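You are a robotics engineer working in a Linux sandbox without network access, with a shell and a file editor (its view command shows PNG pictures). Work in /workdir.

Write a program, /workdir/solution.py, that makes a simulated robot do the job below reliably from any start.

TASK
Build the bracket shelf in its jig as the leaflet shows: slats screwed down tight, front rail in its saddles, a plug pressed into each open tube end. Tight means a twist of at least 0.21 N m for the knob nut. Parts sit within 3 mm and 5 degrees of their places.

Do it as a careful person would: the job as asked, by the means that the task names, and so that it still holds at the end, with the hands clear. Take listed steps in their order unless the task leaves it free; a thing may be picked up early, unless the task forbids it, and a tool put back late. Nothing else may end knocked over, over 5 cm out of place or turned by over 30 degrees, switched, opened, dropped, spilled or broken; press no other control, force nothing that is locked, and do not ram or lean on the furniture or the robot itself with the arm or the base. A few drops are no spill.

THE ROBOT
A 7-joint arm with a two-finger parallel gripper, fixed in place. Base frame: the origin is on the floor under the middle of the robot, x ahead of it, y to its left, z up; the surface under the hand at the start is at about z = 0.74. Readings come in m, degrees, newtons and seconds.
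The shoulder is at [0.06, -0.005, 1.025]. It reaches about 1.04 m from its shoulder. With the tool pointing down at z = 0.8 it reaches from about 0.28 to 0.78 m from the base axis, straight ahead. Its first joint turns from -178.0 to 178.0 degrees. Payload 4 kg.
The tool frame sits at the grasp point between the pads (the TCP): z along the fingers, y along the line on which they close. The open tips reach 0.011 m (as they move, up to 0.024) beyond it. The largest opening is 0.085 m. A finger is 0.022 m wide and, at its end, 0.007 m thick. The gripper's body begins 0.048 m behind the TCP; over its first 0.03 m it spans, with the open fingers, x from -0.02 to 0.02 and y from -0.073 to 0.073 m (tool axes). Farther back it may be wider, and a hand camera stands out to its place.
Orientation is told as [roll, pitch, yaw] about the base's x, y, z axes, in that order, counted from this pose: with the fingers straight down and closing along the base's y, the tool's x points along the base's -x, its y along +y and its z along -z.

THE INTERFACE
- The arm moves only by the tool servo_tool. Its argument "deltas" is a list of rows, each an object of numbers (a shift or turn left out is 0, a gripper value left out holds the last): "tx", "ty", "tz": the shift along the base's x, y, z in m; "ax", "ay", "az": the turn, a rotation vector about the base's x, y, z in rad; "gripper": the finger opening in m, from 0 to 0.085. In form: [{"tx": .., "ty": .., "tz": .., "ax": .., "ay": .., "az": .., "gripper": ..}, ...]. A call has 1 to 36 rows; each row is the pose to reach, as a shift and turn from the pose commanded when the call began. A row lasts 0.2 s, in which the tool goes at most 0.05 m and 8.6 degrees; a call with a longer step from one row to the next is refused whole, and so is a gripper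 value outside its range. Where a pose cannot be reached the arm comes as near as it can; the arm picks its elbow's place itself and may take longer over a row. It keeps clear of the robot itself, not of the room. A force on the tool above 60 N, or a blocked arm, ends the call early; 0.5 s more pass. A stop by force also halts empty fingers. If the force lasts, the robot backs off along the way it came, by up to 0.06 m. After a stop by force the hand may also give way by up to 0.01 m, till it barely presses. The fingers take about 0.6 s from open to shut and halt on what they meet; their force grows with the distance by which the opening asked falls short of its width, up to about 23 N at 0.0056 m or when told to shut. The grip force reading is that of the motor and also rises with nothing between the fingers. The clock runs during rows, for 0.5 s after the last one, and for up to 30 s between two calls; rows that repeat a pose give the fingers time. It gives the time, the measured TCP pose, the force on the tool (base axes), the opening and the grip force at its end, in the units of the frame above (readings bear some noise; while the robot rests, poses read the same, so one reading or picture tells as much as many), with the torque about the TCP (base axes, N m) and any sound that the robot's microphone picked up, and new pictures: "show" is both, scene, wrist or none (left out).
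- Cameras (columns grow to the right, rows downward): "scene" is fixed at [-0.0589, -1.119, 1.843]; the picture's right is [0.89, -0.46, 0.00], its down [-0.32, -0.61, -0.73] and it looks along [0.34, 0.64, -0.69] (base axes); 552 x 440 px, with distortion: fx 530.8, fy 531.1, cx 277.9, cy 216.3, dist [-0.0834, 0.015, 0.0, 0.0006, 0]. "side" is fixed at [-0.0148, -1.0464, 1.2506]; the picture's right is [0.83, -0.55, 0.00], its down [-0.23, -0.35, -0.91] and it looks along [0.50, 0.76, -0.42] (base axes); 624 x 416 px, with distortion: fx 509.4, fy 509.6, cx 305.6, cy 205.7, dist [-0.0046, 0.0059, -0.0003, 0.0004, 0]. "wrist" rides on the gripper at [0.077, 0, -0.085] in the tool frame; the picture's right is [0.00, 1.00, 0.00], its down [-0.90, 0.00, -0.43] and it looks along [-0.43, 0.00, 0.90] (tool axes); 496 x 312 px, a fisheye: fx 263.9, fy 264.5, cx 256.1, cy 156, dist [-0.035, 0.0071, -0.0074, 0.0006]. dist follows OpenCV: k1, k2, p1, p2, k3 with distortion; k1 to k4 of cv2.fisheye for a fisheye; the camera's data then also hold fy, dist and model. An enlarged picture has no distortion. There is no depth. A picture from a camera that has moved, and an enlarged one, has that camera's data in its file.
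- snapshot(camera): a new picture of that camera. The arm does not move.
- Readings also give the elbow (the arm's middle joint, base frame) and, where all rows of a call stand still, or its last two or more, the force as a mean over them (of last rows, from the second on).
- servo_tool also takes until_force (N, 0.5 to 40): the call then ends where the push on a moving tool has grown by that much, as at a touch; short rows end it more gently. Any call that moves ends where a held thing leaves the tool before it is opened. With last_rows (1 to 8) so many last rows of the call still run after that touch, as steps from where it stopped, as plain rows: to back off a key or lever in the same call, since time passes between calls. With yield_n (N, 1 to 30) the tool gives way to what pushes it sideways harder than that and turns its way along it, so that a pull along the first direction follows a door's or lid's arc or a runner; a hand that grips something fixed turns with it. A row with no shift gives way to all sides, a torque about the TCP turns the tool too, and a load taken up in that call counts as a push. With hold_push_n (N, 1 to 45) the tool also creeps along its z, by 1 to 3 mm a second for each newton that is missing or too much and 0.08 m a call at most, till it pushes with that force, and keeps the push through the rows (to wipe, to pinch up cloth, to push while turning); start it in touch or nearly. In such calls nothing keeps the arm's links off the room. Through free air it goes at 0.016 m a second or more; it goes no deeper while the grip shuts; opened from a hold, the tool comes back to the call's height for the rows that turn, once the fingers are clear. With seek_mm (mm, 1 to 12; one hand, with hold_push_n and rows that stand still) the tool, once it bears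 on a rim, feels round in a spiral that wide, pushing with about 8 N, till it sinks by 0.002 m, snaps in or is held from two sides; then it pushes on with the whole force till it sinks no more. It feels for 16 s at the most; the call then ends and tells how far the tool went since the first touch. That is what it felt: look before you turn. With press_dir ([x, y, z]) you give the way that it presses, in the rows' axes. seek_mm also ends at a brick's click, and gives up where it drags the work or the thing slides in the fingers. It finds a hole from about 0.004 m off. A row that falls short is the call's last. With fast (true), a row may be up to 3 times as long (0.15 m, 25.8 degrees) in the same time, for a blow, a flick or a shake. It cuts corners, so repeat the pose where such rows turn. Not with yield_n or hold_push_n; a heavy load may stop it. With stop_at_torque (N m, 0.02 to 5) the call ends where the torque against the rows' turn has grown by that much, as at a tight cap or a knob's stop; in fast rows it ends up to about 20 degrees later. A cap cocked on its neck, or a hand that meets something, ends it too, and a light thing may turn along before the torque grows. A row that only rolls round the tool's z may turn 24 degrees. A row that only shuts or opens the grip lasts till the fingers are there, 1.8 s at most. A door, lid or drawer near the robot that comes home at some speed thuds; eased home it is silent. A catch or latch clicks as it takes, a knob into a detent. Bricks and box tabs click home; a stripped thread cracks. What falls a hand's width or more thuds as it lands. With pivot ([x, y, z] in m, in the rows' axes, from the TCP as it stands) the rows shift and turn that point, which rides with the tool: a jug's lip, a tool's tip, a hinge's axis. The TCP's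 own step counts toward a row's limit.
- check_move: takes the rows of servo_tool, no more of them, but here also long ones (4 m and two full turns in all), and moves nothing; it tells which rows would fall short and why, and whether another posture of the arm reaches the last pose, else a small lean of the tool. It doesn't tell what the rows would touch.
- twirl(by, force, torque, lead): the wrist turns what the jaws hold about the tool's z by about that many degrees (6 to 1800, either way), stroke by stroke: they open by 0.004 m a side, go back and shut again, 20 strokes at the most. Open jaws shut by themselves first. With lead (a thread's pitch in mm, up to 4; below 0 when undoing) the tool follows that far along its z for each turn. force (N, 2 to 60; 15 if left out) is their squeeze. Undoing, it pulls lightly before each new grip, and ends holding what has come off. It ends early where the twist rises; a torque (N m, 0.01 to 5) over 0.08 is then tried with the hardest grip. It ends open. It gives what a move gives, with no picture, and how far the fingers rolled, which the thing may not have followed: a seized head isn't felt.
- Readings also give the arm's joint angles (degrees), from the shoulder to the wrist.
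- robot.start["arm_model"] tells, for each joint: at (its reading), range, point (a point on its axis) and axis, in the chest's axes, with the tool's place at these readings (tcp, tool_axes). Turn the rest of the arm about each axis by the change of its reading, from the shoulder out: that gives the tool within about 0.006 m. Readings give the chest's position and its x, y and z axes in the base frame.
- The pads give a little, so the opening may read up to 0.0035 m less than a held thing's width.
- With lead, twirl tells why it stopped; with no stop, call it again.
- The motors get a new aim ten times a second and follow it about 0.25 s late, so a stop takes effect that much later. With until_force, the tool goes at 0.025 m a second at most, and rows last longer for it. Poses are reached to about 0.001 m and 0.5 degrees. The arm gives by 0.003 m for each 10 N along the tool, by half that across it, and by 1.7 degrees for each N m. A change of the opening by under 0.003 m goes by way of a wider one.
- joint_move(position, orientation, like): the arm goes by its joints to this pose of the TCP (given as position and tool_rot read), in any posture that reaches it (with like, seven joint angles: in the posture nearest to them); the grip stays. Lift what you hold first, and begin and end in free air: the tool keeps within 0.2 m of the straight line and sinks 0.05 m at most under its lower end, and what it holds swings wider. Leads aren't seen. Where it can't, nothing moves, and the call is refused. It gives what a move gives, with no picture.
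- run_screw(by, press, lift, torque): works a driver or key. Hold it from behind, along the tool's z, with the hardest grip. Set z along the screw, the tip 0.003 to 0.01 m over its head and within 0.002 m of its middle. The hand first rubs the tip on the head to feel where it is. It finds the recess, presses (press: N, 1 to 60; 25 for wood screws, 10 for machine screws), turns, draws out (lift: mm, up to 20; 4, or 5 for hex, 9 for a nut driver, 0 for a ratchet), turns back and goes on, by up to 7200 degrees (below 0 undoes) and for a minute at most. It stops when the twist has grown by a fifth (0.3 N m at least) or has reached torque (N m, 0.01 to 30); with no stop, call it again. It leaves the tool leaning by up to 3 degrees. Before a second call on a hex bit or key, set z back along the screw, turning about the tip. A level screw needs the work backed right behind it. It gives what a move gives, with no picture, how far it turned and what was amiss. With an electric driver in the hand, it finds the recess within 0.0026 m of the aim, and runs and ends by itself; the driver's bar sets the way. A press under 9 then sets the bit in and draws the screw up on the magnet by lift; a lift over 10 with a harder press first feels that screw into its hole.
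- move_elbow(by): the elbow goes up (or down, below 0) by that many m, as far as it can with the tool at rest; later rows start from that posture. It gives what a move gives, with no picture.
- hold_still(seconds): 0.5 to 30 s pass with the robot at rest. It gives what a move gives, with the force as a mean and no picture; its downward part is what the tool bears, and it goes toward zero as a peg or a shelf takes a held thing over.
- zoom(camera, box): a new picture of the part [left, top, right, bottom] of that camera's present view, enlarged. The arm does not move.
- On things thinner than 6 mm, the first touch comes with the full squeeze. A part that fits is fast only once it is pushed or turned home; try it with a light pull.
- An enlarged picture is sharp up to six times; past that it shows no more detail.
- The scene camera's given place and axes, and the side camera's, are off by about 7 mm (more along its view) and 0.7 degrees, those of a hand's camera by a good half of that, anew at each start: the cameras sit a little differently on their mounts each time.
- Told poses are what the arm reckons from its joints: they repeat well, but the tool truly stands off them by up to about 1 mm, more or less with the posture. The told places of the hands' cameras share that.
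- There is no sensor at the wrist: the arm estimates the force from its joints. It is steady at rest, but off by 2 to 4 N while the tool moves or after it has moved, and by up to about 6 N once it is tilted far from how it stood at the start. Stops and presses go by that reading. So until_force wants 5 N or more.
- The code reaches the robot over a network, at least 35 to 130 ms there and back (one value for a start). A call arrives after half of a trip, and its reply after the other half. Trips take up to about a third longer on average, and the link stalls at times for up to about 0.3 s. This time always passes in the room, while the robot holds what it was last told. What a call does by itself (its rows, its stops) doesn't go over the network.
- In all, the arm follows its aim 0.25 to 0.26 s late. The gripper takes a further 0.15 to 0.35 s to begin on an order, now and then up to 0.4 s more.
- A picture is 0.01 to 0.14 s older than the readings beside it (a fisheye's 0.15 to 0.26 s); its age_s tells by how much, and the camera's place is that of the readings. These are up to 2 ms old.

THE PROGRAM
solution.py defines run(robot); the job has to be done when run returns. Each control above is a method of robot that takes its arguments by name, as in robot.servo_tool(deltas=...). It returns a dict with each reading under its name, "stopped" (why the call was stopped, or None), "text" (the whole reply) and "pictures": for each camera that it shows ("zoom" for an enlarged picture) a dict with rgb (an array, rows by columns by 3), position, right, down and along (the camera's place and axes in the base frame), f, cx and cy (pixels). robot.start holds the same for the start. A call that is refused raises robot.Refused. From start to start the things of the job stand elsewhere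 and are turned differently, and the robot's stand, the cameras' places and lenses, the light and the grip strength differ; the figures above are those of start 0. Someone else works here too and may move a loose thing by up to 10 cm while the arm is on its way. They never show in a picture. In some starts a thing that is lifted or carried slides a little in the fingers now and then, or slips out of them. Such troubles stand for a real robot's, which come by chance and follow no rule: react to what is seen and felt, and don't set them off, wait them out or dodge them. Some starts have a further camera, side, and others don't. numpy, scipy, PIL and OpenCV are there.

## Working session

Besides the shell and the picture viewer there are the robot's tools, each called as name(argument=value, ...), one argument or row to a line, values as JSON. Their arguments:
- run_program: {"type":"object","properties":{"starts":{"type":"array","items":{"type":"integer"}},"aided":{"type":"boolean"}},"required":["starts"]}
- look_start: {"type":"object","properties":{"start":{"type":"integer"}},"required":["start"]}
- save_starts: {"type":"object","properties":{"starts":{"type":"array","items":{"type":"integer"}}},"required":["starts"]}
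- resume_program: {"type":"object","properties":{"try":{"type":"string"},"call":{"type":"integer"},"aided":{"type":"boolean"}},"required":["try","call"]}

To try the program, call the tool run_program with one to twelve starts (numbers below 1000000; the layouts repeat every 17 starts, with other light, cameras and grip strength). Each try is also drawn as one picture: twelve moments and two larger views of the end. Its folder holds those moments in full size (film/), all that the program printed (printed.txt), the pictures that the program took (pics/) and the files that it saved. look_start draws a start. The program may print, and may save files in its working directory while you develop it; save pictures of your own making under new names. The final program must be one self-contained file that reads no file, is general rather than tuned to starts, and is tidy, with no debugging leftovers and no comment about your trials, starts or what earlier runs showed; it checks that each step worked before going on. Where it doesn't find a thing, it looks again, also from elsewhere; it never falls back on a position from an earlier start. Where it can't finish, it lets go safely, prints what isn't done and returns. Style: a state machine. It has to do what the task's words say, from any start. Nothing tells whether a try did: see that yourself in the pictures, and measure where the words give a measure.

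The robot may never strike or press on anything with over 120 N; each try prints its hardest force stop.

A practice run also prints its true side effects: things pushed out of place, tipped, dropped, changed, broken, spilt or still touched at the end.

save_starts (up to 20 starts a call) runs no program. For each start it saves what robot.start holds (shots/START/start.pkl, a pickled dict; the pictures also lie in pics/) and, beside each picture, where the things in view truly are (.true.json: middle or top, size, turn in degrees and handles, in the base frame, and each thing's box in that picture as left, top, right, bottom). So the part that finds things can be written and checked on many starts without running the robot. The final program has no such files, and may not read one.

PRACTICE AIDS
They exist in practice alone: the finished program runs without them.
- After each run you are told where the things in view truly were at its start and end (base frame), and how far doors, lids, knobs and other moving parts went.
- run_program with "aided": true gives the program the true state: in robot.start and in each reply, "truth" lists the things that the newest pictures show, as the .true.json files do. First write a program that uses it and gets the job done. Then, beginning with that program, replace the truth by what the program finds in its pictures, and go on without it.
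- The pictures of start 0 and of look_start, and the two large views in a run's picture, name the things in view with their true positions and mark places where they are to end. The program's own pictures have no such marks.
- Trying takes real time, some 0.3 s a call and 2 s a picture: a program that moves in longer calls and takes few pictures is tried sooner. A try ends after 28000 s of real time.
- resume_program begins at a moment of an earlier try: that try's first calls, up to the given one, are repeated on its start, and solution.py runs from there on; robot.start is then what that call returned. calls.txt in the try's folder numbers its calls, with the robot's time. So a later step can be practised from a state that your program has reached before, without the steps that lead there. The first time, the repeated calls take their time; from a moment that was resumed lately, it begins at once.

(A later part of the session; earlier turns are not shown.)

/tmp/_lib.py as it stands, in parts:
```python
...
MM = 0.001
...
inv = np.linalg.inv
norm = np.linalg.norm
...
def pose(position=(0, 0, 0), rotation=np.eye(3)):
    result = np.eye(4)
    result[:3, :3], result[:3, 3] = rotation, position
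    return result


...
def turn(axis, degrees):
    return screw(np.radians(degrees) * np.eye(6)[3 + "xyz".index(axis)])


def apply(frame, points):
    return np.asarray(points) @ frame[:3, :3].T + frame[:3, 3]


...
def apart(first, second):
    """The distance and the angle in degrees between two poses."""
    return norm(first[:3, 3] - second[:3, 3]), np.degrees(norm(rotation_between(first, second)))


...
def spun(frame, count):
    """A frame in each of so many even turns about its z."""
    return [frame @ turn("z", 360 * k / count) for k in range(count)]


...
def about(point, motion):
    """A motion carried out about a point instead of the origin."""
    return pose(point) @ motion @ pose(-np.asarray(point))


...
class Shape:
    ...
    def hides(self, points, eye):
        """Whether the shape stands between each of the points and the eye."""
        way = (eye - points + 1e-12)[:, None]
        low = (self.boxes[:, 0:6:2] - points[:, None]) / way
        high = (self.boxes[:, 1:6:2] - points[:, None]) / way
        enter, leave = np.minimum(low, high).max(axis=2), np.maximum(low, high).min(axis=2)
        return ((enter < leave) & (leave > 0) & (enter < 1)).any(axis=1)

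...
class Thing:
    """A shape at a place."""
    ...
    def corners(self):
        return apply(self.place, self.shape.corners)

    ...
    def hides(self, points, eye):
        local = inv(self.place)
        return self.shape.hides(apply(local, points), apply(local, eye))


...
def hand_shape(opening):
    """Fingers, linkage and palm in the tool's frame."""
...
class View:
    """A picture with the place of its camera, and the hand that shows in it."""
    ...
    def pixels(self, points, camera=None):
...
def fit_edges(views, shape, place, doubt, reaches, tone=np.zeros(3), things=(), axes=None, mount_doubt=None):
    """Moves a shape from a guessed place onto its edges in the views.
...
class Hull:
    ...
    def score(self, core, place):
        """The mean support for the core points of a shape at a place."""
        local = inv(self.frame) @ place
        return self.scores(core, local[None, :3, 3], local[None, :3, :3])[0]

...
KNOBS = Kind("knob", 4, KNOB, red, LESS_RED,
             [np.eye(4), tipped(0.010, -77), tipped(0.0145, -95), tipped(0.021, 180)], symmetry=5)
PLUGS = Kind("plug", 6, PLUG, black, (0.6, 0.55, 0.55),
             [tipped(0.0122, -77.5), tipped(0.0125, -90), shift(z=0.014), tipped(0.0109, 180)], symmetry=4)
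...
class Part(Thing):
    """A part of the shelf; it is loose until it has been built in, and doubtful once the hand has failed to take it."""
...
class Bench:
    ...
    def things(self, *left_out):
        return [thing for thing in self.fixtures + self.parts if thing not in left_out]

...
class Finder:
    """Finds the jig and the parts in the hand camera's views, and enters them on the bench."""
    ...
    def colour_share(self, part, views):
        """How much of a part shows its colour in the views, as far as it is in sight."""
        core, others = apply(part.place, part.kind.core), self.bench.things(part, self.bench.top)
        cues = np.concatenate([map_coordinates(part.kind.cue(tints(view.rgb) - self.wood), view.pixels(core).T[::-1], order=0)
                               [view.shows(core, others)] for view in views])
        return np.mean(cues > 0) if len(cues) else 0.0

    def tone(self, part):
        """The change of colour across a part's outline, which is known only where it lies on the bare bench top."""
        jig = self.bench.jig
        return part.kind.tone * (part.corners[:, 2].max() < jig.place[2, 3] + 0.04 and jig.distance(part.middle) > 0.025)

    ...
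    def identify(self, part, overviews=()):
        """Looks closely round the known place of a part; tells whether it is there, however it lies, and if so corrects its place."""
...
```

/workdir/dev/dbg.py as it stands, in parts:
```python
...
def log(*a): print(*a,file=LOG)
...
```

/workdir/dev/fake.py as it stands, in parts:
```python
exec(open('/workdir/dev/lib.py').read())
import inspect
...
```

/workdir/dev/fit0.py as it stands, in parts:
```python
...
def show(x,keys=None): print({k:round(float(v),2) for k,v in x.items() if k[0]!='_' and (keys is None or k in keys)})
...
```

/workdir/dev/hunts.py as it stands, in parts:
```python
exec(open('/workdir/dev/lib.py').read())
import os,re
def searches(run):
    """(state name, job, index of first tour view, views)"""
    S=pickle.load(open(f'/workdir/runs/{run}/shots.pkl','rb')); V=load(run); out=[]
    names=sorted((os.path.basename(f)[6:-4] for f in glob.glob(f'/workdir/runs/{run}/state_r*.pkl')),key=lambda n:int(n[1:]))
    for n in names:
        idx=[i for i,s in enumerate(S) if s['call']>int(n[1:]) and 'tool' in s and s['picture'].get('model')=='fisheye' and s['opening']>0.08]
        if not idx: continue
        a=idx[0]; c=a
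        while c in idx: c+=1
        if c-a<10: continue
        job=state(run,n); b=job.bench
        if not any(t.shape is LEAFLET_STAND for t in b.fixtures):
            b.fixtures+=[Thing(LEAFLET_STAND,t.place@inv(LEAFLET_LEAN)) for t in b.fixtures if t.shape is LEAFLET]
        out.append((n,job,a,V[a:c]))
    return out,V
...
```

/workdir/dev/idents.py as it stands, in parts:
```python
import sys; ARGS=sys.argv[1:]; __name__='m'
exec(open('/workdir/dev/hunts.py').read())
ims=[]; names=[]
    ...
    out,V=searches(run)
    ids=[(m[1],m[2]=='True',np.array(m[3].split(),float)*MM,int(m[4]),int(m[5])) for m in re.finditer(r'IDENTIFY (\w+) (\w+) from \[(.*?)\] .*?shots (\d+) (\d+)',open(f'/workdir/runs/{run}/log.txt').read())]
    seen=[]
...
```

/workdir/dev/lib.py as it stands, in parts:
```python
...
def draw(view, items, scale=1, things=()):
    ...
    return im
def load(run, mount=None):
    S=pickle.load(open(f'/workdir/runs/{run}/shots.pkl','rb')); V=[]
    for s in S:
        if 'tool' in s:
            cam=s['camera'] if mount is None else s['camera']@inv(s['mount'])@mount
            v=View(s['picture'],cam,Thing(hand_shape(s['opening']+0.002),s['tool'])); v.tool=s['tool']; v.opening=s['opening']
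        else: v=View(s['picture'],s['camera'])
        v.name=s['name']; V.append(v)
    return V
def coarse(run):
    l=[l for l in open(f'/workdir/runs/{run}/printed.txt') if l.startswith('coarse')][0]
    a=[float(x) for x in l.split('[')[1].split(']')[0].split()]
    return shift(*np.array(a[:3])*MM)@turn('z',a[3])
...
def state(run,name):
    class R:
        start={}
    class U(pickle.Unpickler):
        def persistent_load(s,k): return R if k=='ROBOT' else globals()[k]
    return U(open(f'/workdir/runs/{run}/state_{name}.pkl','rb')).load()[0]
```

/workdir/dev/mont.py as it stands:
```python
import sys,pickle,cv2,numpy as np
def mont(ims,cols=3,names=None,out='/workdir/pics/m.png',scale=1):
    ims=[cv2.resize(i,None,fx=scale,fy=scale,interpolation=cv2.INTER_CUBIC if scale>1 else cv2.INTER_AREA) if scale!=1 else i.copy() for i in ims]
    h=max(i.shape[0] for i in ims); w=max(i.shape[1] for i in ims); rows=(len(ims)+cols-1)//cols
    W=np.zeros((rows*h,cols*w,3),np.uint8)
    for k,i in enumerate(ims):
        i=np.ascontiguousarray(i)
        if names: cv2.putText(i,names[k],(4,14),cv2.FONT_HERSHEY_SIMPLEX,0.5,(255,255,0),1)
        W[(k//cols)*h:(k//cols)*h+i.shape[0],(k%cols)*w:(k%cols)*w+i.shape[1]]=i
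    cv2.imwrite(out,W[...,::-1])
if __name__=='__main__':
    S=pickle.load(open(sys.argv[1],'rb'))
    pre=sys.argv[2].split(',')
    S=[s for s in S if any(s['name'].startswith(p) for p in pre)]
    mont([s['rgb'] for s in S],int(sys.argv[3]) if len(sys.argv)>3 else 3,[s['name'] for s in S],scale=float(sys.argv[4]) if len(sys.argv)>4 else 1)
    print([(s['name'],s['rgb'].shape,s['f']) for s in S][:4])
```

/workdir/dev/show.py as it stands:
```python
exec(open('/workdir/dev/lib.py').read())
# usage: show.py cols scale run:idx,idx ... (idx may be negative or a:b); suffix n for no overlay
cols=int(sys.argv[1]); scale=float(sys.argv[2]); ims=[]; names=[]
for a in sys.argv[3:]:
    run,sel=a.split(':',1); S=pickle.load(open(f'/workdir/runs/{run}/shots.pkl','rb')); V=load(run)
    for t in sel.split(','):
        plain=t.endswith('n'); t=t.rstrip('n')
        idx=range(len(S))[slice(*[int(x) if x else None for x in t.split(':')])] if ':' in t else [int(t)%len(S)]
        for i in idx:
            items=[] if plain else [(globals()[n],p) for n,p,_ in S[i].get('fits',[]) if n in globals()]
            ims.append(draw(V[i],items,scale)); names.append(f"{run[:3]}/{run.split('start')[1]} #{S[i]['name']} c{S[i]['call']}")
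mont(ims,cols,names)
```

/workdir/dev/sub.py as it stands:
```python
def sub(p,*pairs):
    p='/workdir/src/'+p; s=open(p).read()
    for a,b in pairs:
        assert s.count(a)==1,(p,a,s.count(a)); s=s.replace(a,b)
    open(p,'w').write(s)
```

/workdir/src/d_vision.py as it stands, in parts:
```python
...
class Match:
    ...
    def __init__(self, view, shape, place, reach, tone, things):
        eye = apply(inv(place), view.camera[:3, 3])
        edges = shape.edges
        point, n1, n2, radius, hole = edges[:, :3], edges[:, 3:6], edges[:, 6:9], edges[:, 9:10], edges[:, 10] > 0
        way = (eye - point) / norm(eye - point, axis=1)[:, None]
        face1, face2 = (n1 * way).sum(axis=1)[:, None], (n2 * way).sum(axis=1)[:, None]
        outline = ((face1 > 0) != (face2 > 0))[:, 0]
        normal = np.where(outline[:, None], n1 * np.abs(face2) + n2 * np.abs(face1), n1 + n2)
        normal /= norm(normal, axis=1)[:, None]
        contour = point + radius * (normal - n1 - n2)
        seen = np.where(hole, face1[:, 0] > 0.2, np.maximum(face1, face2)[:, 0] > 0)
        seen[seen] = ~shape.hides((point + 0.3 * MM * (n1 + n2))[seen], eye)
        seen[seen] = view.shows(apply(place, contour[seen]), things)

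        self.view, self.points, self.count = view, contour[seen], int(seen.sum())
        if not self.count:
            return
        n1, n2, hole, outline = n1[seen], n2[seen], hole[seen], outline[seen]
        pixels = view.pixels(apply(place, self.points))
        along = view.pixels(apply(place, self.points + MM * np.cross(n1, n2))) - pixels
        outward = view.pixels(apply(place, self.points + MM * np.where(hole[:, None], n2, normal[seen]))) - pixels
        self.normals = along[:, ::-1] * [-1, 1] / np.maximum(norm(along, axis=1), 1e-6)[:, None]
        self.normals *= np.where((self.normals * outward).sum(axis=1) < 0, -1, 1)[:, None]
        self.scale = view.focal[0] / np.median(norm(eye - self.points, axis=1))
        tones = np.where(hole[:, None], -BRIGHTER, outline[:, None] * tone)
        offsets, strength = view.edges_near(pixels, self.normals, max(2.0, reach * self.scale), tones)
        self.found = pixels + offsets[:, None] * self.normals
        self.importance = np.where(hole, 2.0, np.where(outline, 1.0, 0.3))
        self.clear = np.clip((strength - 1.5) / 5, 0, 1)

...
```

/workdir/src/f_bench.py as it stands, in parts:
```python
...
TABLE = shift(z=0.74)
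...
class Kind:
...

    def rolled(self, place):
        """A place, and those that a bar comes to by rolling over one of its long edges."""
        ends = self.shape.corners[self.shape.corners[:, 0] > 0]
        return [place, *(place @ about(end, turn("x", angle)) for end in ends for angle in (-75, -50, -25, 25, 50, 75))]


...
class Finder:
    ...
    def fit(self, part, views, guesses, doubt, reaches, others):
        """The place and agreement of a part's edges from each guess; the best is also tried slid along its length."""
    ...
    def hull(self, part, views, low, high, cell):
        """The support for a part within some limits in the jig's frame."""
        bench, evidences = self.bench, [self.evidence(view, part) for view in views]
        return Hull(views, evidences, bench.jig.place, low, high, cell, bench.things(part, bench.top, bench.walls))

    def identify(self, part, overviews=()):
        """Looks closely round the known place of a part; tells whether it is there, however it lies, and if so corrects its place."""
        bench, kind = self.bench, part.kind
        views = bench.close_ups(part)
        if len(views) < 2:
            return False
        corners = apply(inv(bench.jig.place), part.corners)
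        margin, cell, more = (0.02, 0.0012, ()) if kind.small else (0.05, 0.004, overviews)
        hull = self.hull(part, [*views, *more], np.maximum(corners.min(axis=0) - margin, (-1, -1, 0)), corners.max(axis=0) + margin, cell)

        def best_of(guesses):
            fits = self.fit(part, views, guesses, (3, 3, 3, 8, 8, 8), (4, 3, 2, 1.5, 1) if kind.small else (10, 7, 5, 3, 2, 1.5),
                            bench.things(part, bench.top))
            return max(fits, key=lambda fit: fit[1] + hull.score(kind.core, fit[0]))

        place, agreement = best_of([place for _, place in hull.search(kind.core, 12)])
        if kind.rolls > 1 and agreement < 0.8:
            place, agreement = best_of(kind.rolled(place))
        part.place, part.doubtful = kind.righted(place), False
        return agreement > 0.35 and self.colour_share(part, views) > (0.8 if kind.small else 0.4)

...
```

View /workdir/pics/m.png

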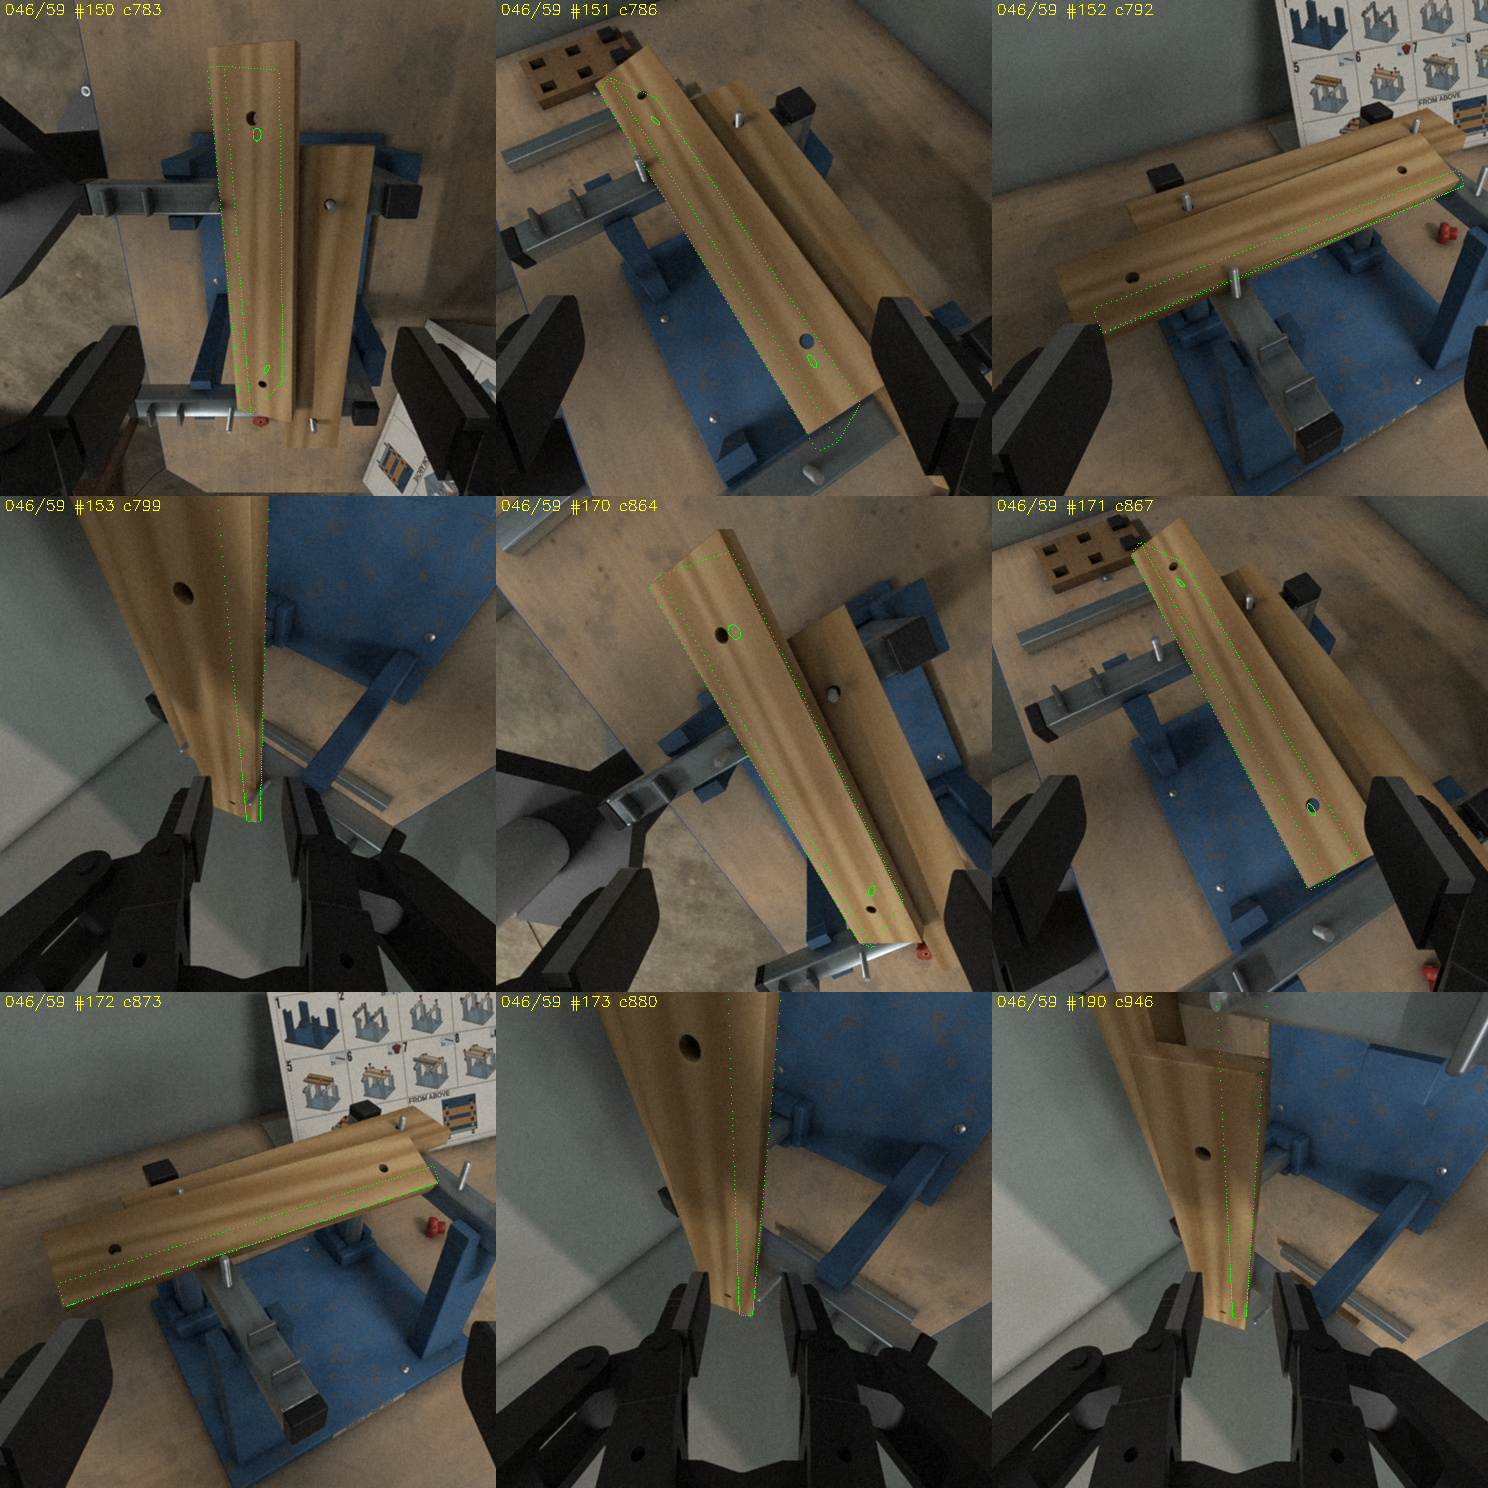

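```bash

```

```text
(no output)
```

```bash
cd /workdir; pkill -f show.py; free -m; ls -la runs/049_start17/shots.pkl; df -h /workdir | tail -1; ps aux --sort=-rss | head -4 | cut -c1-160
```

```text
               total        used        free      shared  buff/cache   available
Mem:            3984         283        3784          13          82        3701
Swap:              0           0           0
-rw-r--r-- 1 agent agent 398934070 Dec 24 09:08 runs/049_start17/shots.pkl
/dev/vda        252G  6.9G   75G   9% /
USER       PID %CPU %MEM    VSZ   RSS TTY      STAT START   TIME COMMAND
root         1  0.2  0.3  67408 13224 ?        S<Ll Dec23   2:44 /process_api --firecracker-init --addr 0.0.0.0:2024 --max-ws-buffer-size 32768 --block-local-co
agent    11572  0.0  0.1   7112  4240 ?        R    09:28   0:00 ps aux --sort=-rss
```

```bash
cd /workdir; python3 - <<'EOF'
s=open('dev/lib.py').read()
a=s.index('def load(run'); b=s.index('def coarse')
s=s[:a]+'''class load:
    def __init__(self, run, mount=None): self.S=pickle.load(open(f'/workdir/runs/{run}/shots.pkl','rb')); self.mount=mount
    def __len__(self): return len(self.S)
    def __getitem__(self, i):
        if isinstance(i,slice): return [self[k] for k in range(len(self))[i]]
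        s=self.S[i]
        if 'tool' in s:
            cam=s['camera'] if self.mount is None else s['camera']@inv(s['mount'])@self.mount
            v=View(s['picture'],cam,Thing(hand_shape(s['opening']+0.002),s['tool'])); v.tool=s['tool']; v.opening=s['opening']
        else: v=View(s['picture'],s['camera'])
        v.name=s['name']; return v
'''+s[b:]
open('dev/lib.py','w').write(s)
s=open('dev/show.py').read()
s=s.replace("S=pickle.load(open(f'/workdir/runs/{run}/shots.pkl','rb')); V=load(run)","V=load(run); S=V.S"); open('dev/show.py','w').write(s)
s=open('dev/hunts.py').read()
s=s.replace("S=pickle.load(open(f'/workdir/runs/{run}/shots.pkl','rb')); V=load(run);","V=load(run); S=V.S;"); open('dev/hunts.py','w').write(s)
EOF
timeout 100 python3 dev/show.py 6 0.5 049_start17:229:235,630:636; grep "IDENTIFY plug" runs/049_start17/log.txt | cut -c12-110 | awk '/\[4[78][0-9]\. 4[67]/ || /True/' | head -14
```

```text
plug False from [484. 473. 759.] to [484. 471. 754.] up [-0.59 -0.26  0.76] shots 141 144
plug False from [479. 461. 786.] to [484. 461. 766.] up [-0.96 -0.2   0.19] shots 144 147
plug False from [485. 473. 758.] to [479. 472. 749.] up [ 0.96 -0.26 -0.11] shots 170 173
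plug False from [479. 462. 793.] to [485. 465. 772.] up [-0.04  0.12  0.99] shots 173 176
plug False from [485. 474. 757.] to [481. 471. 754.] up [-0.41 -0.91 -0.1 ] shots 199 202
plug False from [494. 457. 784.] to [479. 472. 757.] up [ 0.98 -0.12  0.15] shots 202 205
plug False from [483. 473. 757.] to [477. 475. 751.] up [ 0.99 -0.1   0.1 ] shots 229 232
plug False from [495. 458. 783.] to [478. 474. 756.] up [ 0.99  0.   -0.17] shots 232 235
plug True from [569. 448. 758.] to [566. 454. 750.] up [0.01 0.98 0.18] shots 263 266
plug False from [481. 476. 751.] to [481. 471. 750.] up [ 0.95  0.15 -0.26] shots 266 269
plug False from [484. 452. 781.] to [478. 474. 754.] up [ 0.99 -0.05 -0.13] shots 269 272
plug False from [486. 473. 759.] to [481. 471. 751.] up [ 0.94  0.18 -0.28] shots 293 296
plug False from [484. 474. 757.] to [481. 471. 755.] up [ 0.9  -0.42 -0.09] shots 324 327
plug False from [481. 454. 786.] to [478. 474. 758.] up [ 0.99 -0.04 -0.13] shots 327 330
```

View /workdir/pics/m.png

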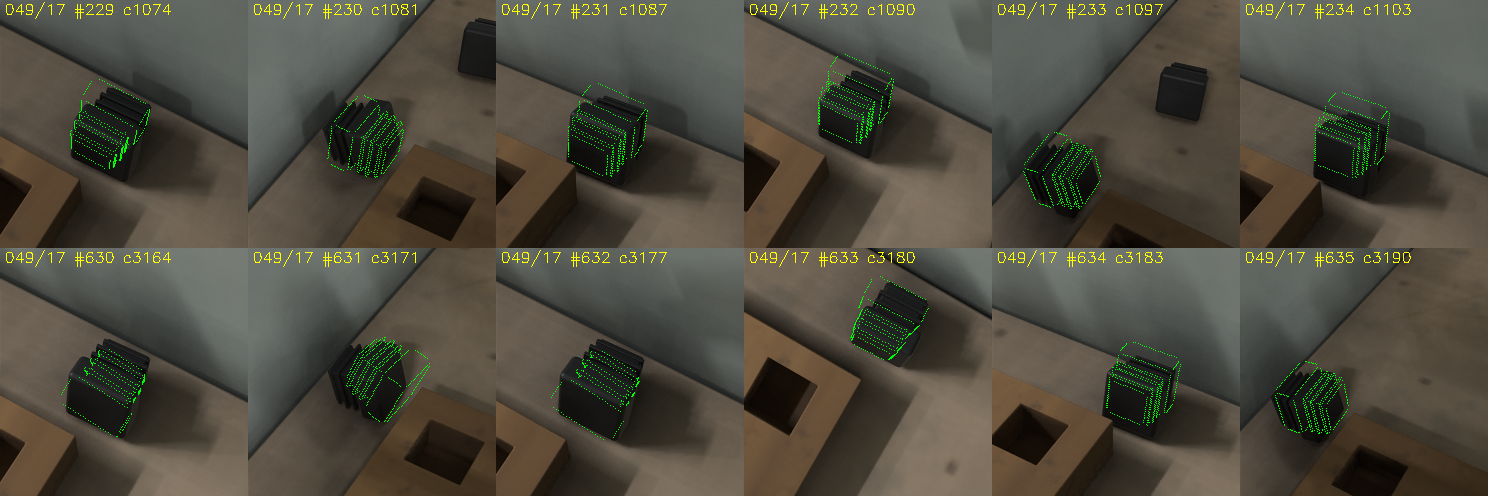

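```bash
cd /workdir; cat > dev/mkset.py <<'EOF'
exec(open('/workdir/dev/lib.py').read())
import os,re
cases=[]
for run in sys.argv[1:]:
    S=load(run).S; text=open(f'/workdir/runs/{run}/log.txt').read()
    states=sorted((int(re.sub(r'.*[rc]','',os.path.basename(f)[6:-4])),os.path.basename(f)[6:-4]) for f in glob.glob(f'/workdir/runs/{run}/state_*.pkl'))
    seen=[]
    for m in re.finditer(r'IDENTIFY (\w+) (\w+) from \[(.*?)\] to \[(.*?)\].*?shots (\d+) (\d+)',text):
        kind,ok,a,b,s0,s1=m[1],m[2]=='True',np.array(m[3].split(),float)*MM,np.array(m[4].split(),float)*MM,int(m[5]),int(m[6])
        if kind not in('plug','knob') or s1-s0<2 or sum(norm(a-x)<0.012 for x in seen)>2: continue
        seen.append(a); before=[n for c,n in states if c<S[s0]['call']]
        if not before: continue
        shots=[{k:v for k,v in s.items() if k not in('rgb','fits')} for s in S[s0:s1]]
        cases.append(dict(run=run,kind=kind,ok=ok,a=a,b=b,s0=s0,state=before[-1],shots=shots))
    del S
pickle.dump(cases,open('/workdir/dev/set.pkl','wb')); print(len(cases),sum(c['ok'] for c in cases))
EOF
timeout 300 python3 dev/mkset.py $(cd runs; ls -d 044* 046* 049*)
cat > dev/tset.py <<'EOF'
exec(open('/workdir/dev/lib.py').read())
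cv2.setNumThreads(1)
cases=pickle.load(open('/workdir/dev/set.pkl','rb')); tag=sys.argv[1]; sel=eval(sys.argv[2]) if len(sys.argv)>2 else range(len(cases))
if len(sys.argv)>3: exec(open(sys.argv[3]).read())
res={}
for i in sel:
    c=cases[i]; job=state(c['run'],c['state']); b,f=job.bench,job.finder; kind={'plug':PLUGS,'knob':KNOBS}[c['kind']]
    V=[View(s['picture'],s['camera'].copy(),Thing(hand_shape(s['opening']+0.002),s['tool'])) for s in c['shots']]
    b.parts=[p for p in b.parts if not(p.kind is kind and p.loose and min(norm(p.middle-c['a']),norm(p.middle-c['b']))<0.025)]
    p=Part(kind,pose(c['a']-kind.shape.corners.mean(axis=0))); b.parts.append(p); b.close_ups=lambda part:V; t=time.time()
    r=f.identify(p); t=time.time()-t
    ag=fit_edges(V,p.shape,p.place,(0.1,)*6,(1,),f.tone(p),b.things(p,b.top))[1]; sh=f.colour_share(p,V)
    res[i]=(r,ag,sh,p.place,t,(inv(b.jig.place)@pose(p.middle))[:3,3])
pickle.dump(res,open(f'/tmp/res_{tag}.pkl','wb'))
EOF
export OMP_NUM_THREADS=1 OPENBLAS_NUM_THREADS=1
(timeout 500 python3 dev/tset.py a0 "range(0,len(cases),2)" & timeout 500 python3 dev/tset.py a1 "range(1,len(cases),2)"; wait)
cat > dev/cmp.py <<'EOF'
import pickle,sys,numpy as np
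cases=pickle.load(open('/workdir/dev/set.pkl','rb'))
R=[{**pickle.load(open(f'/tmp/res_{t}0.pkl','rb')),**pickle.load(open(f'/tmp/res_{t}1.pkl','rb'))} for t in sys.argv[1:]]
for i in sorted(R[-1]):
    c=cases[i]; rs=[r[i] for r in R]
    if len(R)==1 and not rs[0][0] or len(R)>1 and (rs[0][0]!=rs[-1][0] or rs[-1][0] and abs(rs[0][1]-rs[-1][1])>0.06):
        print(i,c['run'][4:],c['kind'],(rs[-1][5]*1000).round().astype(int),' | '.join(f"{int(r[0])} {r[1]:.2f} {r[2]:.2f} up{r[3][2,2]:.2f}" for r in rs))
for r in R: print(sum(x[0] for x in r.values()),len(r),'time',np.mean([x[4] for x in r.values()]).round(1))
EOF
python3 dev/cmp.py a | head -60
```

```text
130 72
0 start53 plug [ 247 -187   19] 0 0.06 1.00 up0.43
1 start53 plug [ 205 -145   21] 0 0.03 1.00 up-0.02
2 start53 plug [ 285 -189   14] 0 0.07 1.00 up-0.20
3 start53 plug [ 242 -157   47] 0 0.04 1.00 up-0.63
4 start53 plug [ 235 -142   75] 0 0.11 1.00 up-0.11
5 start53 plug [ 232 -167   18] 0 0.00 1.00 up0.87
6 start53 plug [ 221 -146   17] 0 0.14 1.00 up0.60
7 start53 plug [ 225 -138   46] 0 0.29 1.00 up0.33
8 start53 plug [ 278 -183   17] 0 0.00 1.00 up0.62
9 start53 plug [ 256 -178   44] 0 0.23 1.00 up-0.39
10 start53 plug [ 251 -171   14] 0 0.12 1.00 up-0.98
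11 start53 plug [ 257 -154   30] 0 0.04 1.00 up0.21
12 start53 plug [ 226 -156   47] 0 0.08 1.00 up0.88
13 start53 plug [ 230 -146   14] 0 0.15 0.99 up-0.00
14 start53 plug [ 286 -198   16] 0 0.07 1.00 up0.75
15 start53 plug [ 244 -168   24] 0 0.16 1.00 up0.28
16 start53 plug [ 336 -217   11] 0 0.04 0.90 up-0.02
17 start53 plug [ 245 -169   19] 0 0.00 1.00 up-0.77
18 start53 plug [ 227 -146   18] 0 0.15 0.97 up0.33
19 start53 plug [ 287 -183   16] 0 0.00 1.00 up-0.08
20 start53 plug [ 259 -173   52] 0 0.01 1.00 up-0.90
22 start53 plug [ 279 -188   13] 0 0.05 1.00 up-0.00
24 start53 plug [ 274 -146   40] 0 0.06 1.00 up0.20
25 start53 plug [ 216 -157   23] 0 0.01 1.00 up0.92
26 start53 plug [ 220 -155   44] 0 0.08 1.00 up-0.13
27 start53 plug [ 292 -188   33] 0 0.14 1.00 up-0.20
28 start53 plug [ 257 -176   13] 0 0.15 1.00 up0.03
29 start53 plug [ 288 -197   18] 0 0.13 1.00 up0.26
33 start53 plug [ 281 -198   16] 0 0.05 1.00 up0.76
34 start53 plug [ 265 -186   42] 0 0.25 1.00 up-0.60
38 start53 plug [ 273 -147   34] 0 0.05 1.00 up0.20
39 start53 plug [ 271 -178   46] 0 0.20 1.00 up0.72
40 start53 plug [ 225 -147   15] 0 0.09 1.00 up0.34
41 start53 plug [ 292 -199   15] 0 0.08 1.00 up0.70
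43 start53 plug [ 266 -184   42] 0 0.01 1.00 up-0.24
44 start53 plug [ 268 -172   47] 0 0.13 1.00 up-0.71
45 start53 plug [ 256 -177   46] 0 0.29 1.00 up-0.28
53 start60 knob [-236 -136   19] 0 0.04 0.00 up0.50
55 start60 knob [ -49 -355   19] 0 0.10 0.10 up-0.46
84 start62 plug [-25 278  15] 0 0.33 0.97 up-0.89
86 start17 plug [ 50 557  12] 0 0.26 0.90 up-0.20
87 start17 plug [ 50 557  12] 0 0.26 0.91 up-0.20
88 start17 plug [ 50 557  12] 0 0.27 0.89 up-0.20
89 start17 plug [-37 574  16] 0 0.28 0.94 up-0.10
90 start17 plug [-37 570  28] 0 0.29 0.80 up0.08
91 start17 plug [-39 573  13] 0 0.26 0.94 up0.88
92 start17 plug [-31 565  40] 0 0.25 0.73 up0.92
93 start17 plug [-37 574  16] 0 0.30 0.95 up-0.11
94 start17 plug [-32 567  30] 0 0.18 0.81 up0.96
95 start17 plug [-34 564  27] 0 0.13 0.83 up0.21
96 start17 plug [-39 575  23] 0 0.20 0.89 up0.03
97 start17 plug [-31 355  17] 0 0.25 1.00 up-0.55
101 start17 plug [-33 563  28] 0 0.21 0.79 up0.31
104 start17 plug [-31 567  31] 0 0.19 0.79 up0.97
107 start17 plug [-39 575  23] 0 0.21 0.89 up0.01
108 start17 plug [-152  298   13] 0 0.18 0.88 up0.24
120 start21 plug [-131  304   15] 0 0.29 0.92 up-0.96
123 start21 plug [-211  385   26] 0 0.00 0.00 up-0.23
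124 start21 plug [-183  407   32] 0 0.05 0.18 up0.84
71 130 time 2.5
```

```bash
cd /workdir; cat > /tmp/e.py <<'EOF'
exec(open('/workdir/dev/sub.py').read())
sub('d_vision.py',
('''        n1, n2, hole, outline = n1[seen], n2[seen], hole[seen], outline[seen]
''','''        n1, n2, hole = n1[seen], n2[seen], hole[seen]
        outline = outline[seen] & ~shape.hides((point + 0.5 * MM * normal - 0.05 * way)[seen], eye)
'''))
EOF
python3 /tmp/e.py
cat > dev/tset.sh <<'EOF'
#!/bin/sh
export OMP_NUM_THREADS=1 OPENBLAS_NUM_THREADS=1
cd /workdir; SEL=${3:-"range(len(cases))"}
timeout 550 python3 dev/tset.py ${1}0 "list($SEL)[0::2]" $2 & timeout 550 python3 dev/tset.py ${1}1 "list($SEL)[1::2]" $2; wait
EOF
chmod +x dev/tset.sh; echo > /tmp/none.py; dev/tset.sh b /tmp/none.py
cat > dev/dist.py <<'EOF'
import pickle,sys,numpy as np
cases=pickle.load(open('/workdir/dev/set.pkl','rb'))
for t in sys.argv[1:]:
    R={**pickle.load(open(f'/tmp/res_{t}0.pkl','rb')),**pickle.load(open(f'/tmp/res_{t}1.pkl','rb'))}
    false=[i for i in R if cases[i]['run']=='044_start53' and R[i][5][0]>0.19 and R[i][5][1]<-0.1 and cases[i]['kind']=='plug' or i in(53,55,123,124)]
    print(t,'false',np.sort([R[i][1] for i in false])[-6:].round(2),'accepted',[i for i in false if R[i][0]])
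    for k in('plug','knob'):
        g=[i for i in R if i not in false and cases[i]['kind']==k]
        print('  ',k,np.percentile([R[i][1] for i in g],[0,10,25,50,75]).round(2),'refused',[(i,round(float(R[i][1]),2),round(float(R[i][2]),2)) for i in sorted(g) if not R[i][0]])
EOF
python3 dev/dist.py a b
```

```text
a false [0.16 0.2  0.23 0.25 0.29 0.29] accepted []
   plug [0.13 0.21 0.27 0.47 0.56] refused [(84, 0.33, 0.97), (86, 0.26, 0.9), (87, 0.26, 0.91), (88, 0.27, 0.89), (89, 0.28, 0.94), (90, 0.29, 0.8), (91, 0.26, 0.94), (92, 0.25, 0.73), (93, 0.3, 0.95), (94, 0.18, 0.81), (95, 0.13, 0.83), (96, 0.2, 0.89), (97, 0.25, 1.0), (101, 0.21, 0.79), (104, 0.19, 0.79), (107, 0.21, 0.89), (108, 0.18, 0.88), (120, 0.29, 0.92)]
   knob [0.4  0.54 0.63 0.72 0.83] refused []
b false [0.18 0.2  0.21 0.33 0.33 0.34] accepted [18, 1]
   plug [0.15 0.25 0.31 0.55 0.7 ] refused [(89, 0.32, 0.95), (90, 0.31, 0.8), (91, 0.26, 0.89), (92, 0.24, 0.74), (94, 0.28, 0.84), (95, 0.23, 0.85), (96, 0.22, 0.9), (97, 0.31, 1.0), (101, 0.28, 0.88), (104, 0.15, 0.84), (107, 0.25, 0.89), (108, 0.22, 0.87), (109, 0.31, 0.96), (110, 0.29, 0.91)]
   knob [0.38 0.55 0.65 0.73 0.84] refused []
```

```bash
cd /workdir; cat > dev/sset.py <<'EOF'
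exec(open('/workdir/dev/lib.py').read())
cases=pickle.load(open('/workdir/dev/set.pkl','rb')); t=sys.argv[1]
R={**pickle.load(open(f'/tmp/res_{t}0.pkl','rb')),**pickle.load(open(f'/tmp/res_{t}1.pkl','rb'))}
ims=[];names=[]
for i in eval(sys.argv[2]):
    c=cases[i]; kind={'plug':PLUGS,'knob':KNOBS}[c['kind']]
    for s in (c['shots']*2)[:3]:
        v=View(dict(s['picture'],rgb=(255*(s['picture']['rgb']/255)**0.6).astype(np.uint8)),s['camera'],Thing(hand_shape(s['opening']+0.002),s['tool']))
        im=draw(v,[(kind.shape,R[i][3])]); u=v.pixels(apply(R[i][3],np.zeros((1,3))))[0]
        ims.append(cv2.getRectSubPix(im,(240,240),(float(u[0]),float(u[1])))); names.append(f'{i} {R[i][1]:.2f}')
mont(ims,6,names)
EOF
python3 dev/sset.py b "[97,108,109,110,89,91]"
```

```text
(no output)
```

View /workdir/pics/m.png

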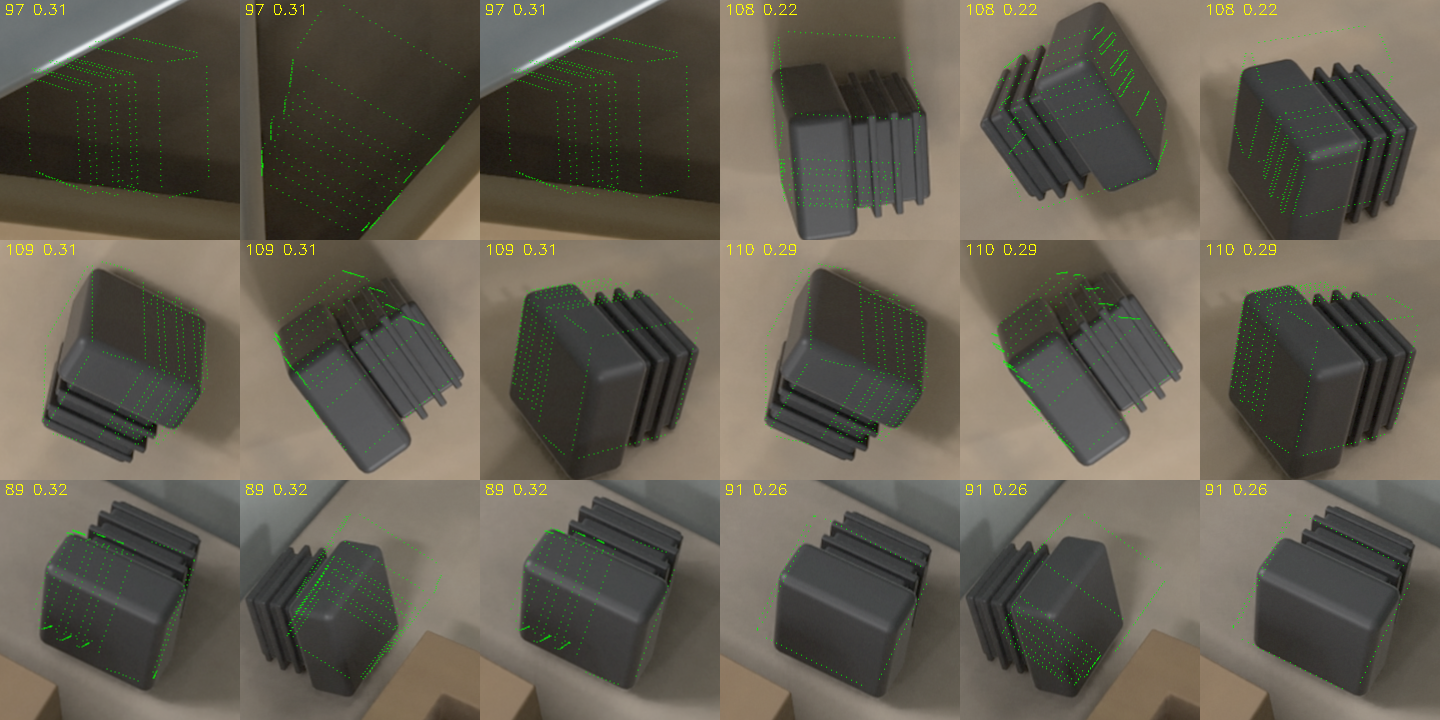

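```bash
cd /workdir; cat > /tmp/e.py <<'EOF'
exec(open('/workdir/dev/sub.py').read())
sub('f_bench.py',
('''    def rolled(self, place):
        """A place, and those that a bar comes to by rolling over one of its long edges."""
        ends = self.shape.corners[self.shape.corners[:, 0] > 0]
        return [place, *(place @ about(end, turn("x", angle)) for end in ends for angle in (-75, -50, -25, 25, 50, 75))]
''','''    def mistakable(self, place):
        """Places that look much like this one: a bar rolled over one of its long edges, or a small part at rest in any turn."""
        corners = self.shape.corners
        if self.rolls > 1:
            return [place @ about(end, turn("x", angle)) for end in corners[corners[:, 0] > 0] for angle in (-75, -50, -25, 25, 50, 75)]
        rests = [turned @ rest for turned in spun(TABLE, 12) for rest in self.rests if self.small]
        return [pose((Thing(self.shape, place).middle - Thing(self.shape, rest).middle) * (1, 1, 0)) @ rest for rest in rests]
'''),
('''        if kind.rolls > 1 and agreement < 0.8:
            place, agreement = best_of(kind.rolled(place))
''','''        if agreement < 0.75:
            place, agreement = best_of([place, *kind.mistakable(place)])
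'''))
EOF
python3 /tmp/e.py; dev/tset.sh c /tmp/none.py "[i for i in range(len(cases)) if i>45 or i in (1,18,7,9,21,23,30,31,32,35,36,37,42)]"; python3 dev/dist.py c; python3 dev/cmp.py b c | head -50
```

```text
c false [0.04 0.04 0.05 0.12 0.16 0.33] accepted [1]
   plug [0.16 0.24 0.47 0.58 0.7 ] refused [(90, 0.32, 0.8), (91, 0.3, 0.98), (92, 0.24, 0.74), (94, 0.24, 0.84), (95, 0.23, 0.85), (96, 0.27, 0.94), (97, 0.31, 1.0), (101, 0.2, 0.9), (104, 0.16, 0.83), (107, 0.21, 0.96), (109, 0.32, 0.95), (110, 0.31, 0.94)]
   knob [0.36 0.54 0.64 0.72 0.84] refused []
18 start53 plug [ 228 -146   18] 1 0.14 0.98 up0.45 | 0 0.12 0.99 up0.48
84 start62 plug [-27 279  15] 1 0.42 0.95 up-0.89 | 1 0.67 0.93 up0.23
86 start17 plug [ 49 551  15] 1 0.35 0.93 up-0.99 | 1 0.50 0.85 up0.21
87 start17 plug [ 48 552  12] 1 0.35 0.93 up-0.99 | 1 0.50 0.87 up0.22
88 start17 plug [ 49 551  14] 1 0.35 0.92 up-0.99 | 1 0.51 0.85 up0.22
89 start17 plug [-37 577  13] 0 0.32 0.95 up-0.11 | 1 0.50 0.99 up0.20
93 start17 plug [-37 577  14] 1 0.35 0.94 up-0.10 | 1 0.50 0.97 up0.19
108 start17 plug [-154  298   12] 0 0.22 0.87 up0.24 | 1 0.46 0.90 up0.23
120 start21 plug [-132  305   15] 1 0.38 0.92 up-0.98 | 1 0.58 0.93 up0.29
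77 130 time 2.3
78 97 time 5.3
```

```bash
cd /workdir; cat > /tmp/p1.py <<'EOF'
_fit=Finder.fit; _hull=Finder.hull; H=[0]
def hh(s,*a): H[0]=_hull(s,*a); return H[0]
Finder.hull=hh
def ff(self,part,vs,guesses,doubt,reaches,others):
    r=_fit(self,part,vs,guesses,doubt,reaches,others)
    rows=sorted(((ag,H[0].score(part.kind.core,pl),pl,g) for g,(pl,ag) in zip(guesses,r)),key=lambda x:-x[0])
    for ag,hs,pl,g in rows[:3]: print('  ',i,len(guesses),f'{ag:.2f} {hs:.2f}',(Thing(part.shape,g).middle*1000).round(),(Thing(part.shape,pl).middle*1000).round(),pl[:3,2].round(2),self.tone(part).any())
    return r
Finder.fit=ff
EOF
OMP_NUM_THREADS=1 python3 dev/tset.py x "[108,109,89,91,107]" /tmp/p1.py
```

```text
   108 12 0.28 0.30 [365. 194. 751.] [364. 196. 750.] [ 1.   -0.08  0.04] True
   108 12 0.27 0.23 [366. 193. 753.] [365. 195. 750.] [ 0.05 -0.32  0.95] True
   108 12 0.27 0.20 [364. 193. 754.] [365. 195. 750.] [ 0.03 -0.32  0.95] True
   108 49 0.46 0.56 [366. 195. 752.] [364. 196. 752.] [-0.06  0.97  0.23] True
   108 49 0.46 0.56 [366. 195. 753.] [364. 196. 752.] [-0.06  0.97  0.24] True
   108 49 0.28 0.34 [366. 195. 752.] [366. 195. 750.] [-0.97 -0.23 -0.09] True
   109 12 0.50 0.21 [364. 196. 752.] [364. 196. 750.] [-0.03  0.98  0.2 ] True
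   109 12 0.50 0.23 [364. 197. 751.] [364. 196. 750.] [-0.03  0.98  0.2 ] True
   109 12 0.49 0.23 [364. 196. 751.] [364. 196. 750.] [-0.03  0.98  0.19] True
   109 49 0.50 0.23 [365. 196. 753.] [364. 196. 750.] [-0.03  0.98  0.2 ] True
   109 49 0.50 0.27 [365. 196. 752.] [364. 196. 750.] [-0.04  0.98  0.19] True
   109 49 0.34 0.49 [365. 196. 753.] [364. 196. 753.] [0.15 0.91 0.38] True
   89 12 0.34 0.64 [481. 471. 753.] [481. 471. 754.] [ 0.98  0.19 -0.11] True
   89 12 0.33 0.63 [482. 470. 752.] [481. 471. 755.] [ 0.98  0.19 -0.11] True
   89 12 0.29 0.52 [482. 469. 755.] [479. 470. 752.] [ 0.28 -0.26  0.92] True
   89 49 0.51 0.54 [481. 471. 753.] [481. 475. 752.] [ 0.05 -0.98  0.2 ] True
   89 49 0.51 0.54 [481. 471. 752.] [481. 474. 753.] [ 0.05 -0.98  0.19] True
   89 49 0.33 0.55 [481. 471. 752.] [480. 474. 752.] [0.11 0.31 0.95] True
   91 12 0.28 0.58 [482. 469. 756.] [479. 469. 753.] [ 0.36 -0.27  0.89] True
   91 12 0.27 0.60 [483. 469. 756.] [481. 469. 756.] [ 0.31 -0.34  0.89] True
   91 12 0.27 0.56 [482. 468. 755.] [479. 469. 753.] [ 0.46 -0.25  0.85] True
   91 49 0.38 0.47 [481. 469. 752.] [480. 469. 751.] [ 0.14 -0.03  0.99] True
   91 49 0.38 0.44 [481. 469. 752.] [480. 469. 751.] [ 0.14 -0.03  0.99] True
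   91 49 0.38 0.47 [481. 469. 752.] [480. 469. 751.] [ 0.14 -0.03  0.99] True
   107 12 0.32 -0.37 [483. 471. 765.] [482. 472. 757.] [0.24 0.13 0.96] False
   107 12 0.31 -0.01 [484. 463. 763.] [483. 465. 762.] [ 0.41 -0.89  0.21] False
   107 12 0.31 0.03 [483. 463. 763.] [484. 464. 762.] [ 0.43 -0.87  0.23] False
   107 49 0.55 -0.58 [479. 472. 753.] [482. 474. 753.] [ 0.06 -0.97  0.24] False
   107 49 0.52 -0.55 [479. 472. 752.] [482. 474. 753.] [ 0.06 -0.99  0.16] False
   107 49 0.34 -0.69 [479. 472. 752.] [481. 472. 749.] [0.06 0.03 1.  ] False
```

```bash
cd /workdir; cat > /tmp/e.py <<'EOF'
exec(open('/workdir/dev/sub.py').read())
sub('f_bench.py',
('''(4, 3, 2, 1.5, 1) if kind.small''','''(6, 4, 3, 2, 1.5, 1) if kind.small'''),
('''fit[1] + hull.score(kind.core, fit[0])''','''fit[1] + 0.3 * hull.score(kind.core, fit[0])'''))
EOF
python3 /tmp/e.py; dev/tset.sh d /tmp/none.py "[i for i in range(len(cases)) if i>45 or i in (1,18,7,9,21,23,30,31,32,35,36,37,42)]"; python3 dev/dist.py d; python3 dev/cmp.py c d | head -50
```

```text
d false [0.04 0.04 0.11 0.11 0.19 0.33] accepted [1]
   plug [0.22 0.32 0.49 0.59 0.7 ] refused [(90, 0.32, 0.8), (92, 0.26, 0.73), (94, 0.25, 0.84), (97, 0.31, 1.0), (101, 0.22, 0.91), (104, 0.23, 0.8)]
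   knob [0.39 0.55 0.64 0.72 0.84] refused []
91 start17 plug [-38 578  11] 0 0.30 0.98 up-0.26 | 1 0.54 0.99 up0.19
95 start17 plug [-38 579  13] 0 0.23 0.85 up-0.01 | 1 0.45 0.99 up0.10
96 start17 plug [-36 576  14] 0 0.27 0.94 up-1.00 | 1 0.47 0.99 up0.16
107 start17 plug [-37 577  14] 0 0.21 0.96 up-1.00 | 1 0.48 0.99 up0.24
109 start17 plug [-154  299   15] 0 0.32 0.95 up-0.99 | 1 0.40 0.92 up0.33
110 start17 plug [-155  299   15] 0 0.31 0.94 up-0.99 | 1 0.47 0.94 up0.31
78 97 time 5.3
84 97 time 6.9
```

```bash
cd /workdir; python3 - <<'EOF'
import pickle,numpy as np
cases=pickle.load(open('/workdir/dev/set.pkl','rb'))
R={**pickle.load(open(f'/tmp/res_d0.pkl','rb')),**pickle.load(open(f'/tmp/res_d1.pkl','rb'))}
print([(i,cases[i]['kind'],round(float(R[i][1]),2)) for i in sorted(R) if R[i][0] and R[i][1]<0.5])
EOF
cat > /tmp/reg.py <<'EOF'
exec(open('/workdir/dev/lib.py').read())
import collections
OLD={'__name__':'old'}; exec("".join(open(f).read() for f in sorted(glob.glob('/workdir/old/src_8/[a-z]_*.py'))),OLD)
D=collections.defaultdict(list)
for run in sys.argv[1:]:
    V=load(run)
    for i,s in enumerate(V.S):
        for n,place,guess in s.get('fits',[])[:3]:
            if guess is None or n not in globals() or 'tool' not in s or n in('JIG','LEAFLET'): continue
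            v=V[i]; held=norm(Thing(globals()[n],place).middle-s['tool'][:3,3])<0.02
            a=[f([v],globals()[n],guess,(1.5,1.5,0.5,0.5,1,10 if n=='KNOB' else 1),(3,2,1,0.7)) for f in (OLD['fit_edges'],fit_edges)]
            D[n,bool(held)].append((a[0][1],a[1][1],apart(a[0][0],a[1][0])[0]*1000))
    del V
for k,v in sorted(D.items()):
    v=np.array(v); print(k,len(v),'old',np.percentile(v[:,0],[10,50]).round(2),'new',np.percentile(v[:,1],[10,50]).round(2),'move mm',np.percentile(v[:,2],[50,90,100]).round(2))
EOF
OMP_NUM_THREADS=1 timeout 400 python3 /tmp/reg.py 049_start21 049_start23 043_start52 043_start56
```

```text
[(1, 'plug', 0.01), (79, 'plug', 0.49), (95, 'plug', 0.45), (96, 'plug', 0.47), (98, 'knob', 0.47), (99, 'knob', 0.39), (102, 'knob', 0.47), (106, 'plug', 0.5), (107, 'plug', 0.48), (108, 'plug', 0.46), (109, 'plug', 0.4), (110, 'plug', 0.47)]
('BRACKET', False) 98 old [0.64 0.88] new [0.64 0.89] move mm [0.08 0.28 1.72]
('KNOB', False) 49 old [0.76 0.85] new [0.76 0.85] move mm [0.03 0.05 0.09]
('KNOB', True) 2 old [0.71 0.72] new [0.71 0.72] move mm [0.04 0.05 0.05]
('PLUG', False) 88 old [0.47 0.74] new [0.53 0.8 ] move mm [0.1  0.57 2.35]
('PLUG', True) 9 old [0.79 0.85] new [0.89 0.92] move mm [0.14 0.95 1.02]
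('RAIL', False) 14 old [0.66 0.85] new [0.66 0.85] move mm [0. 0. 0.]
('SLAT', False) 34 old [0.9  0.98] new [0.9  0.98] move mm [0. 0. 0.]
('STUD', False) 23 old [0.71 0.88] new [0.69 0.87] move mm [0.05 0.07 0.42]
```

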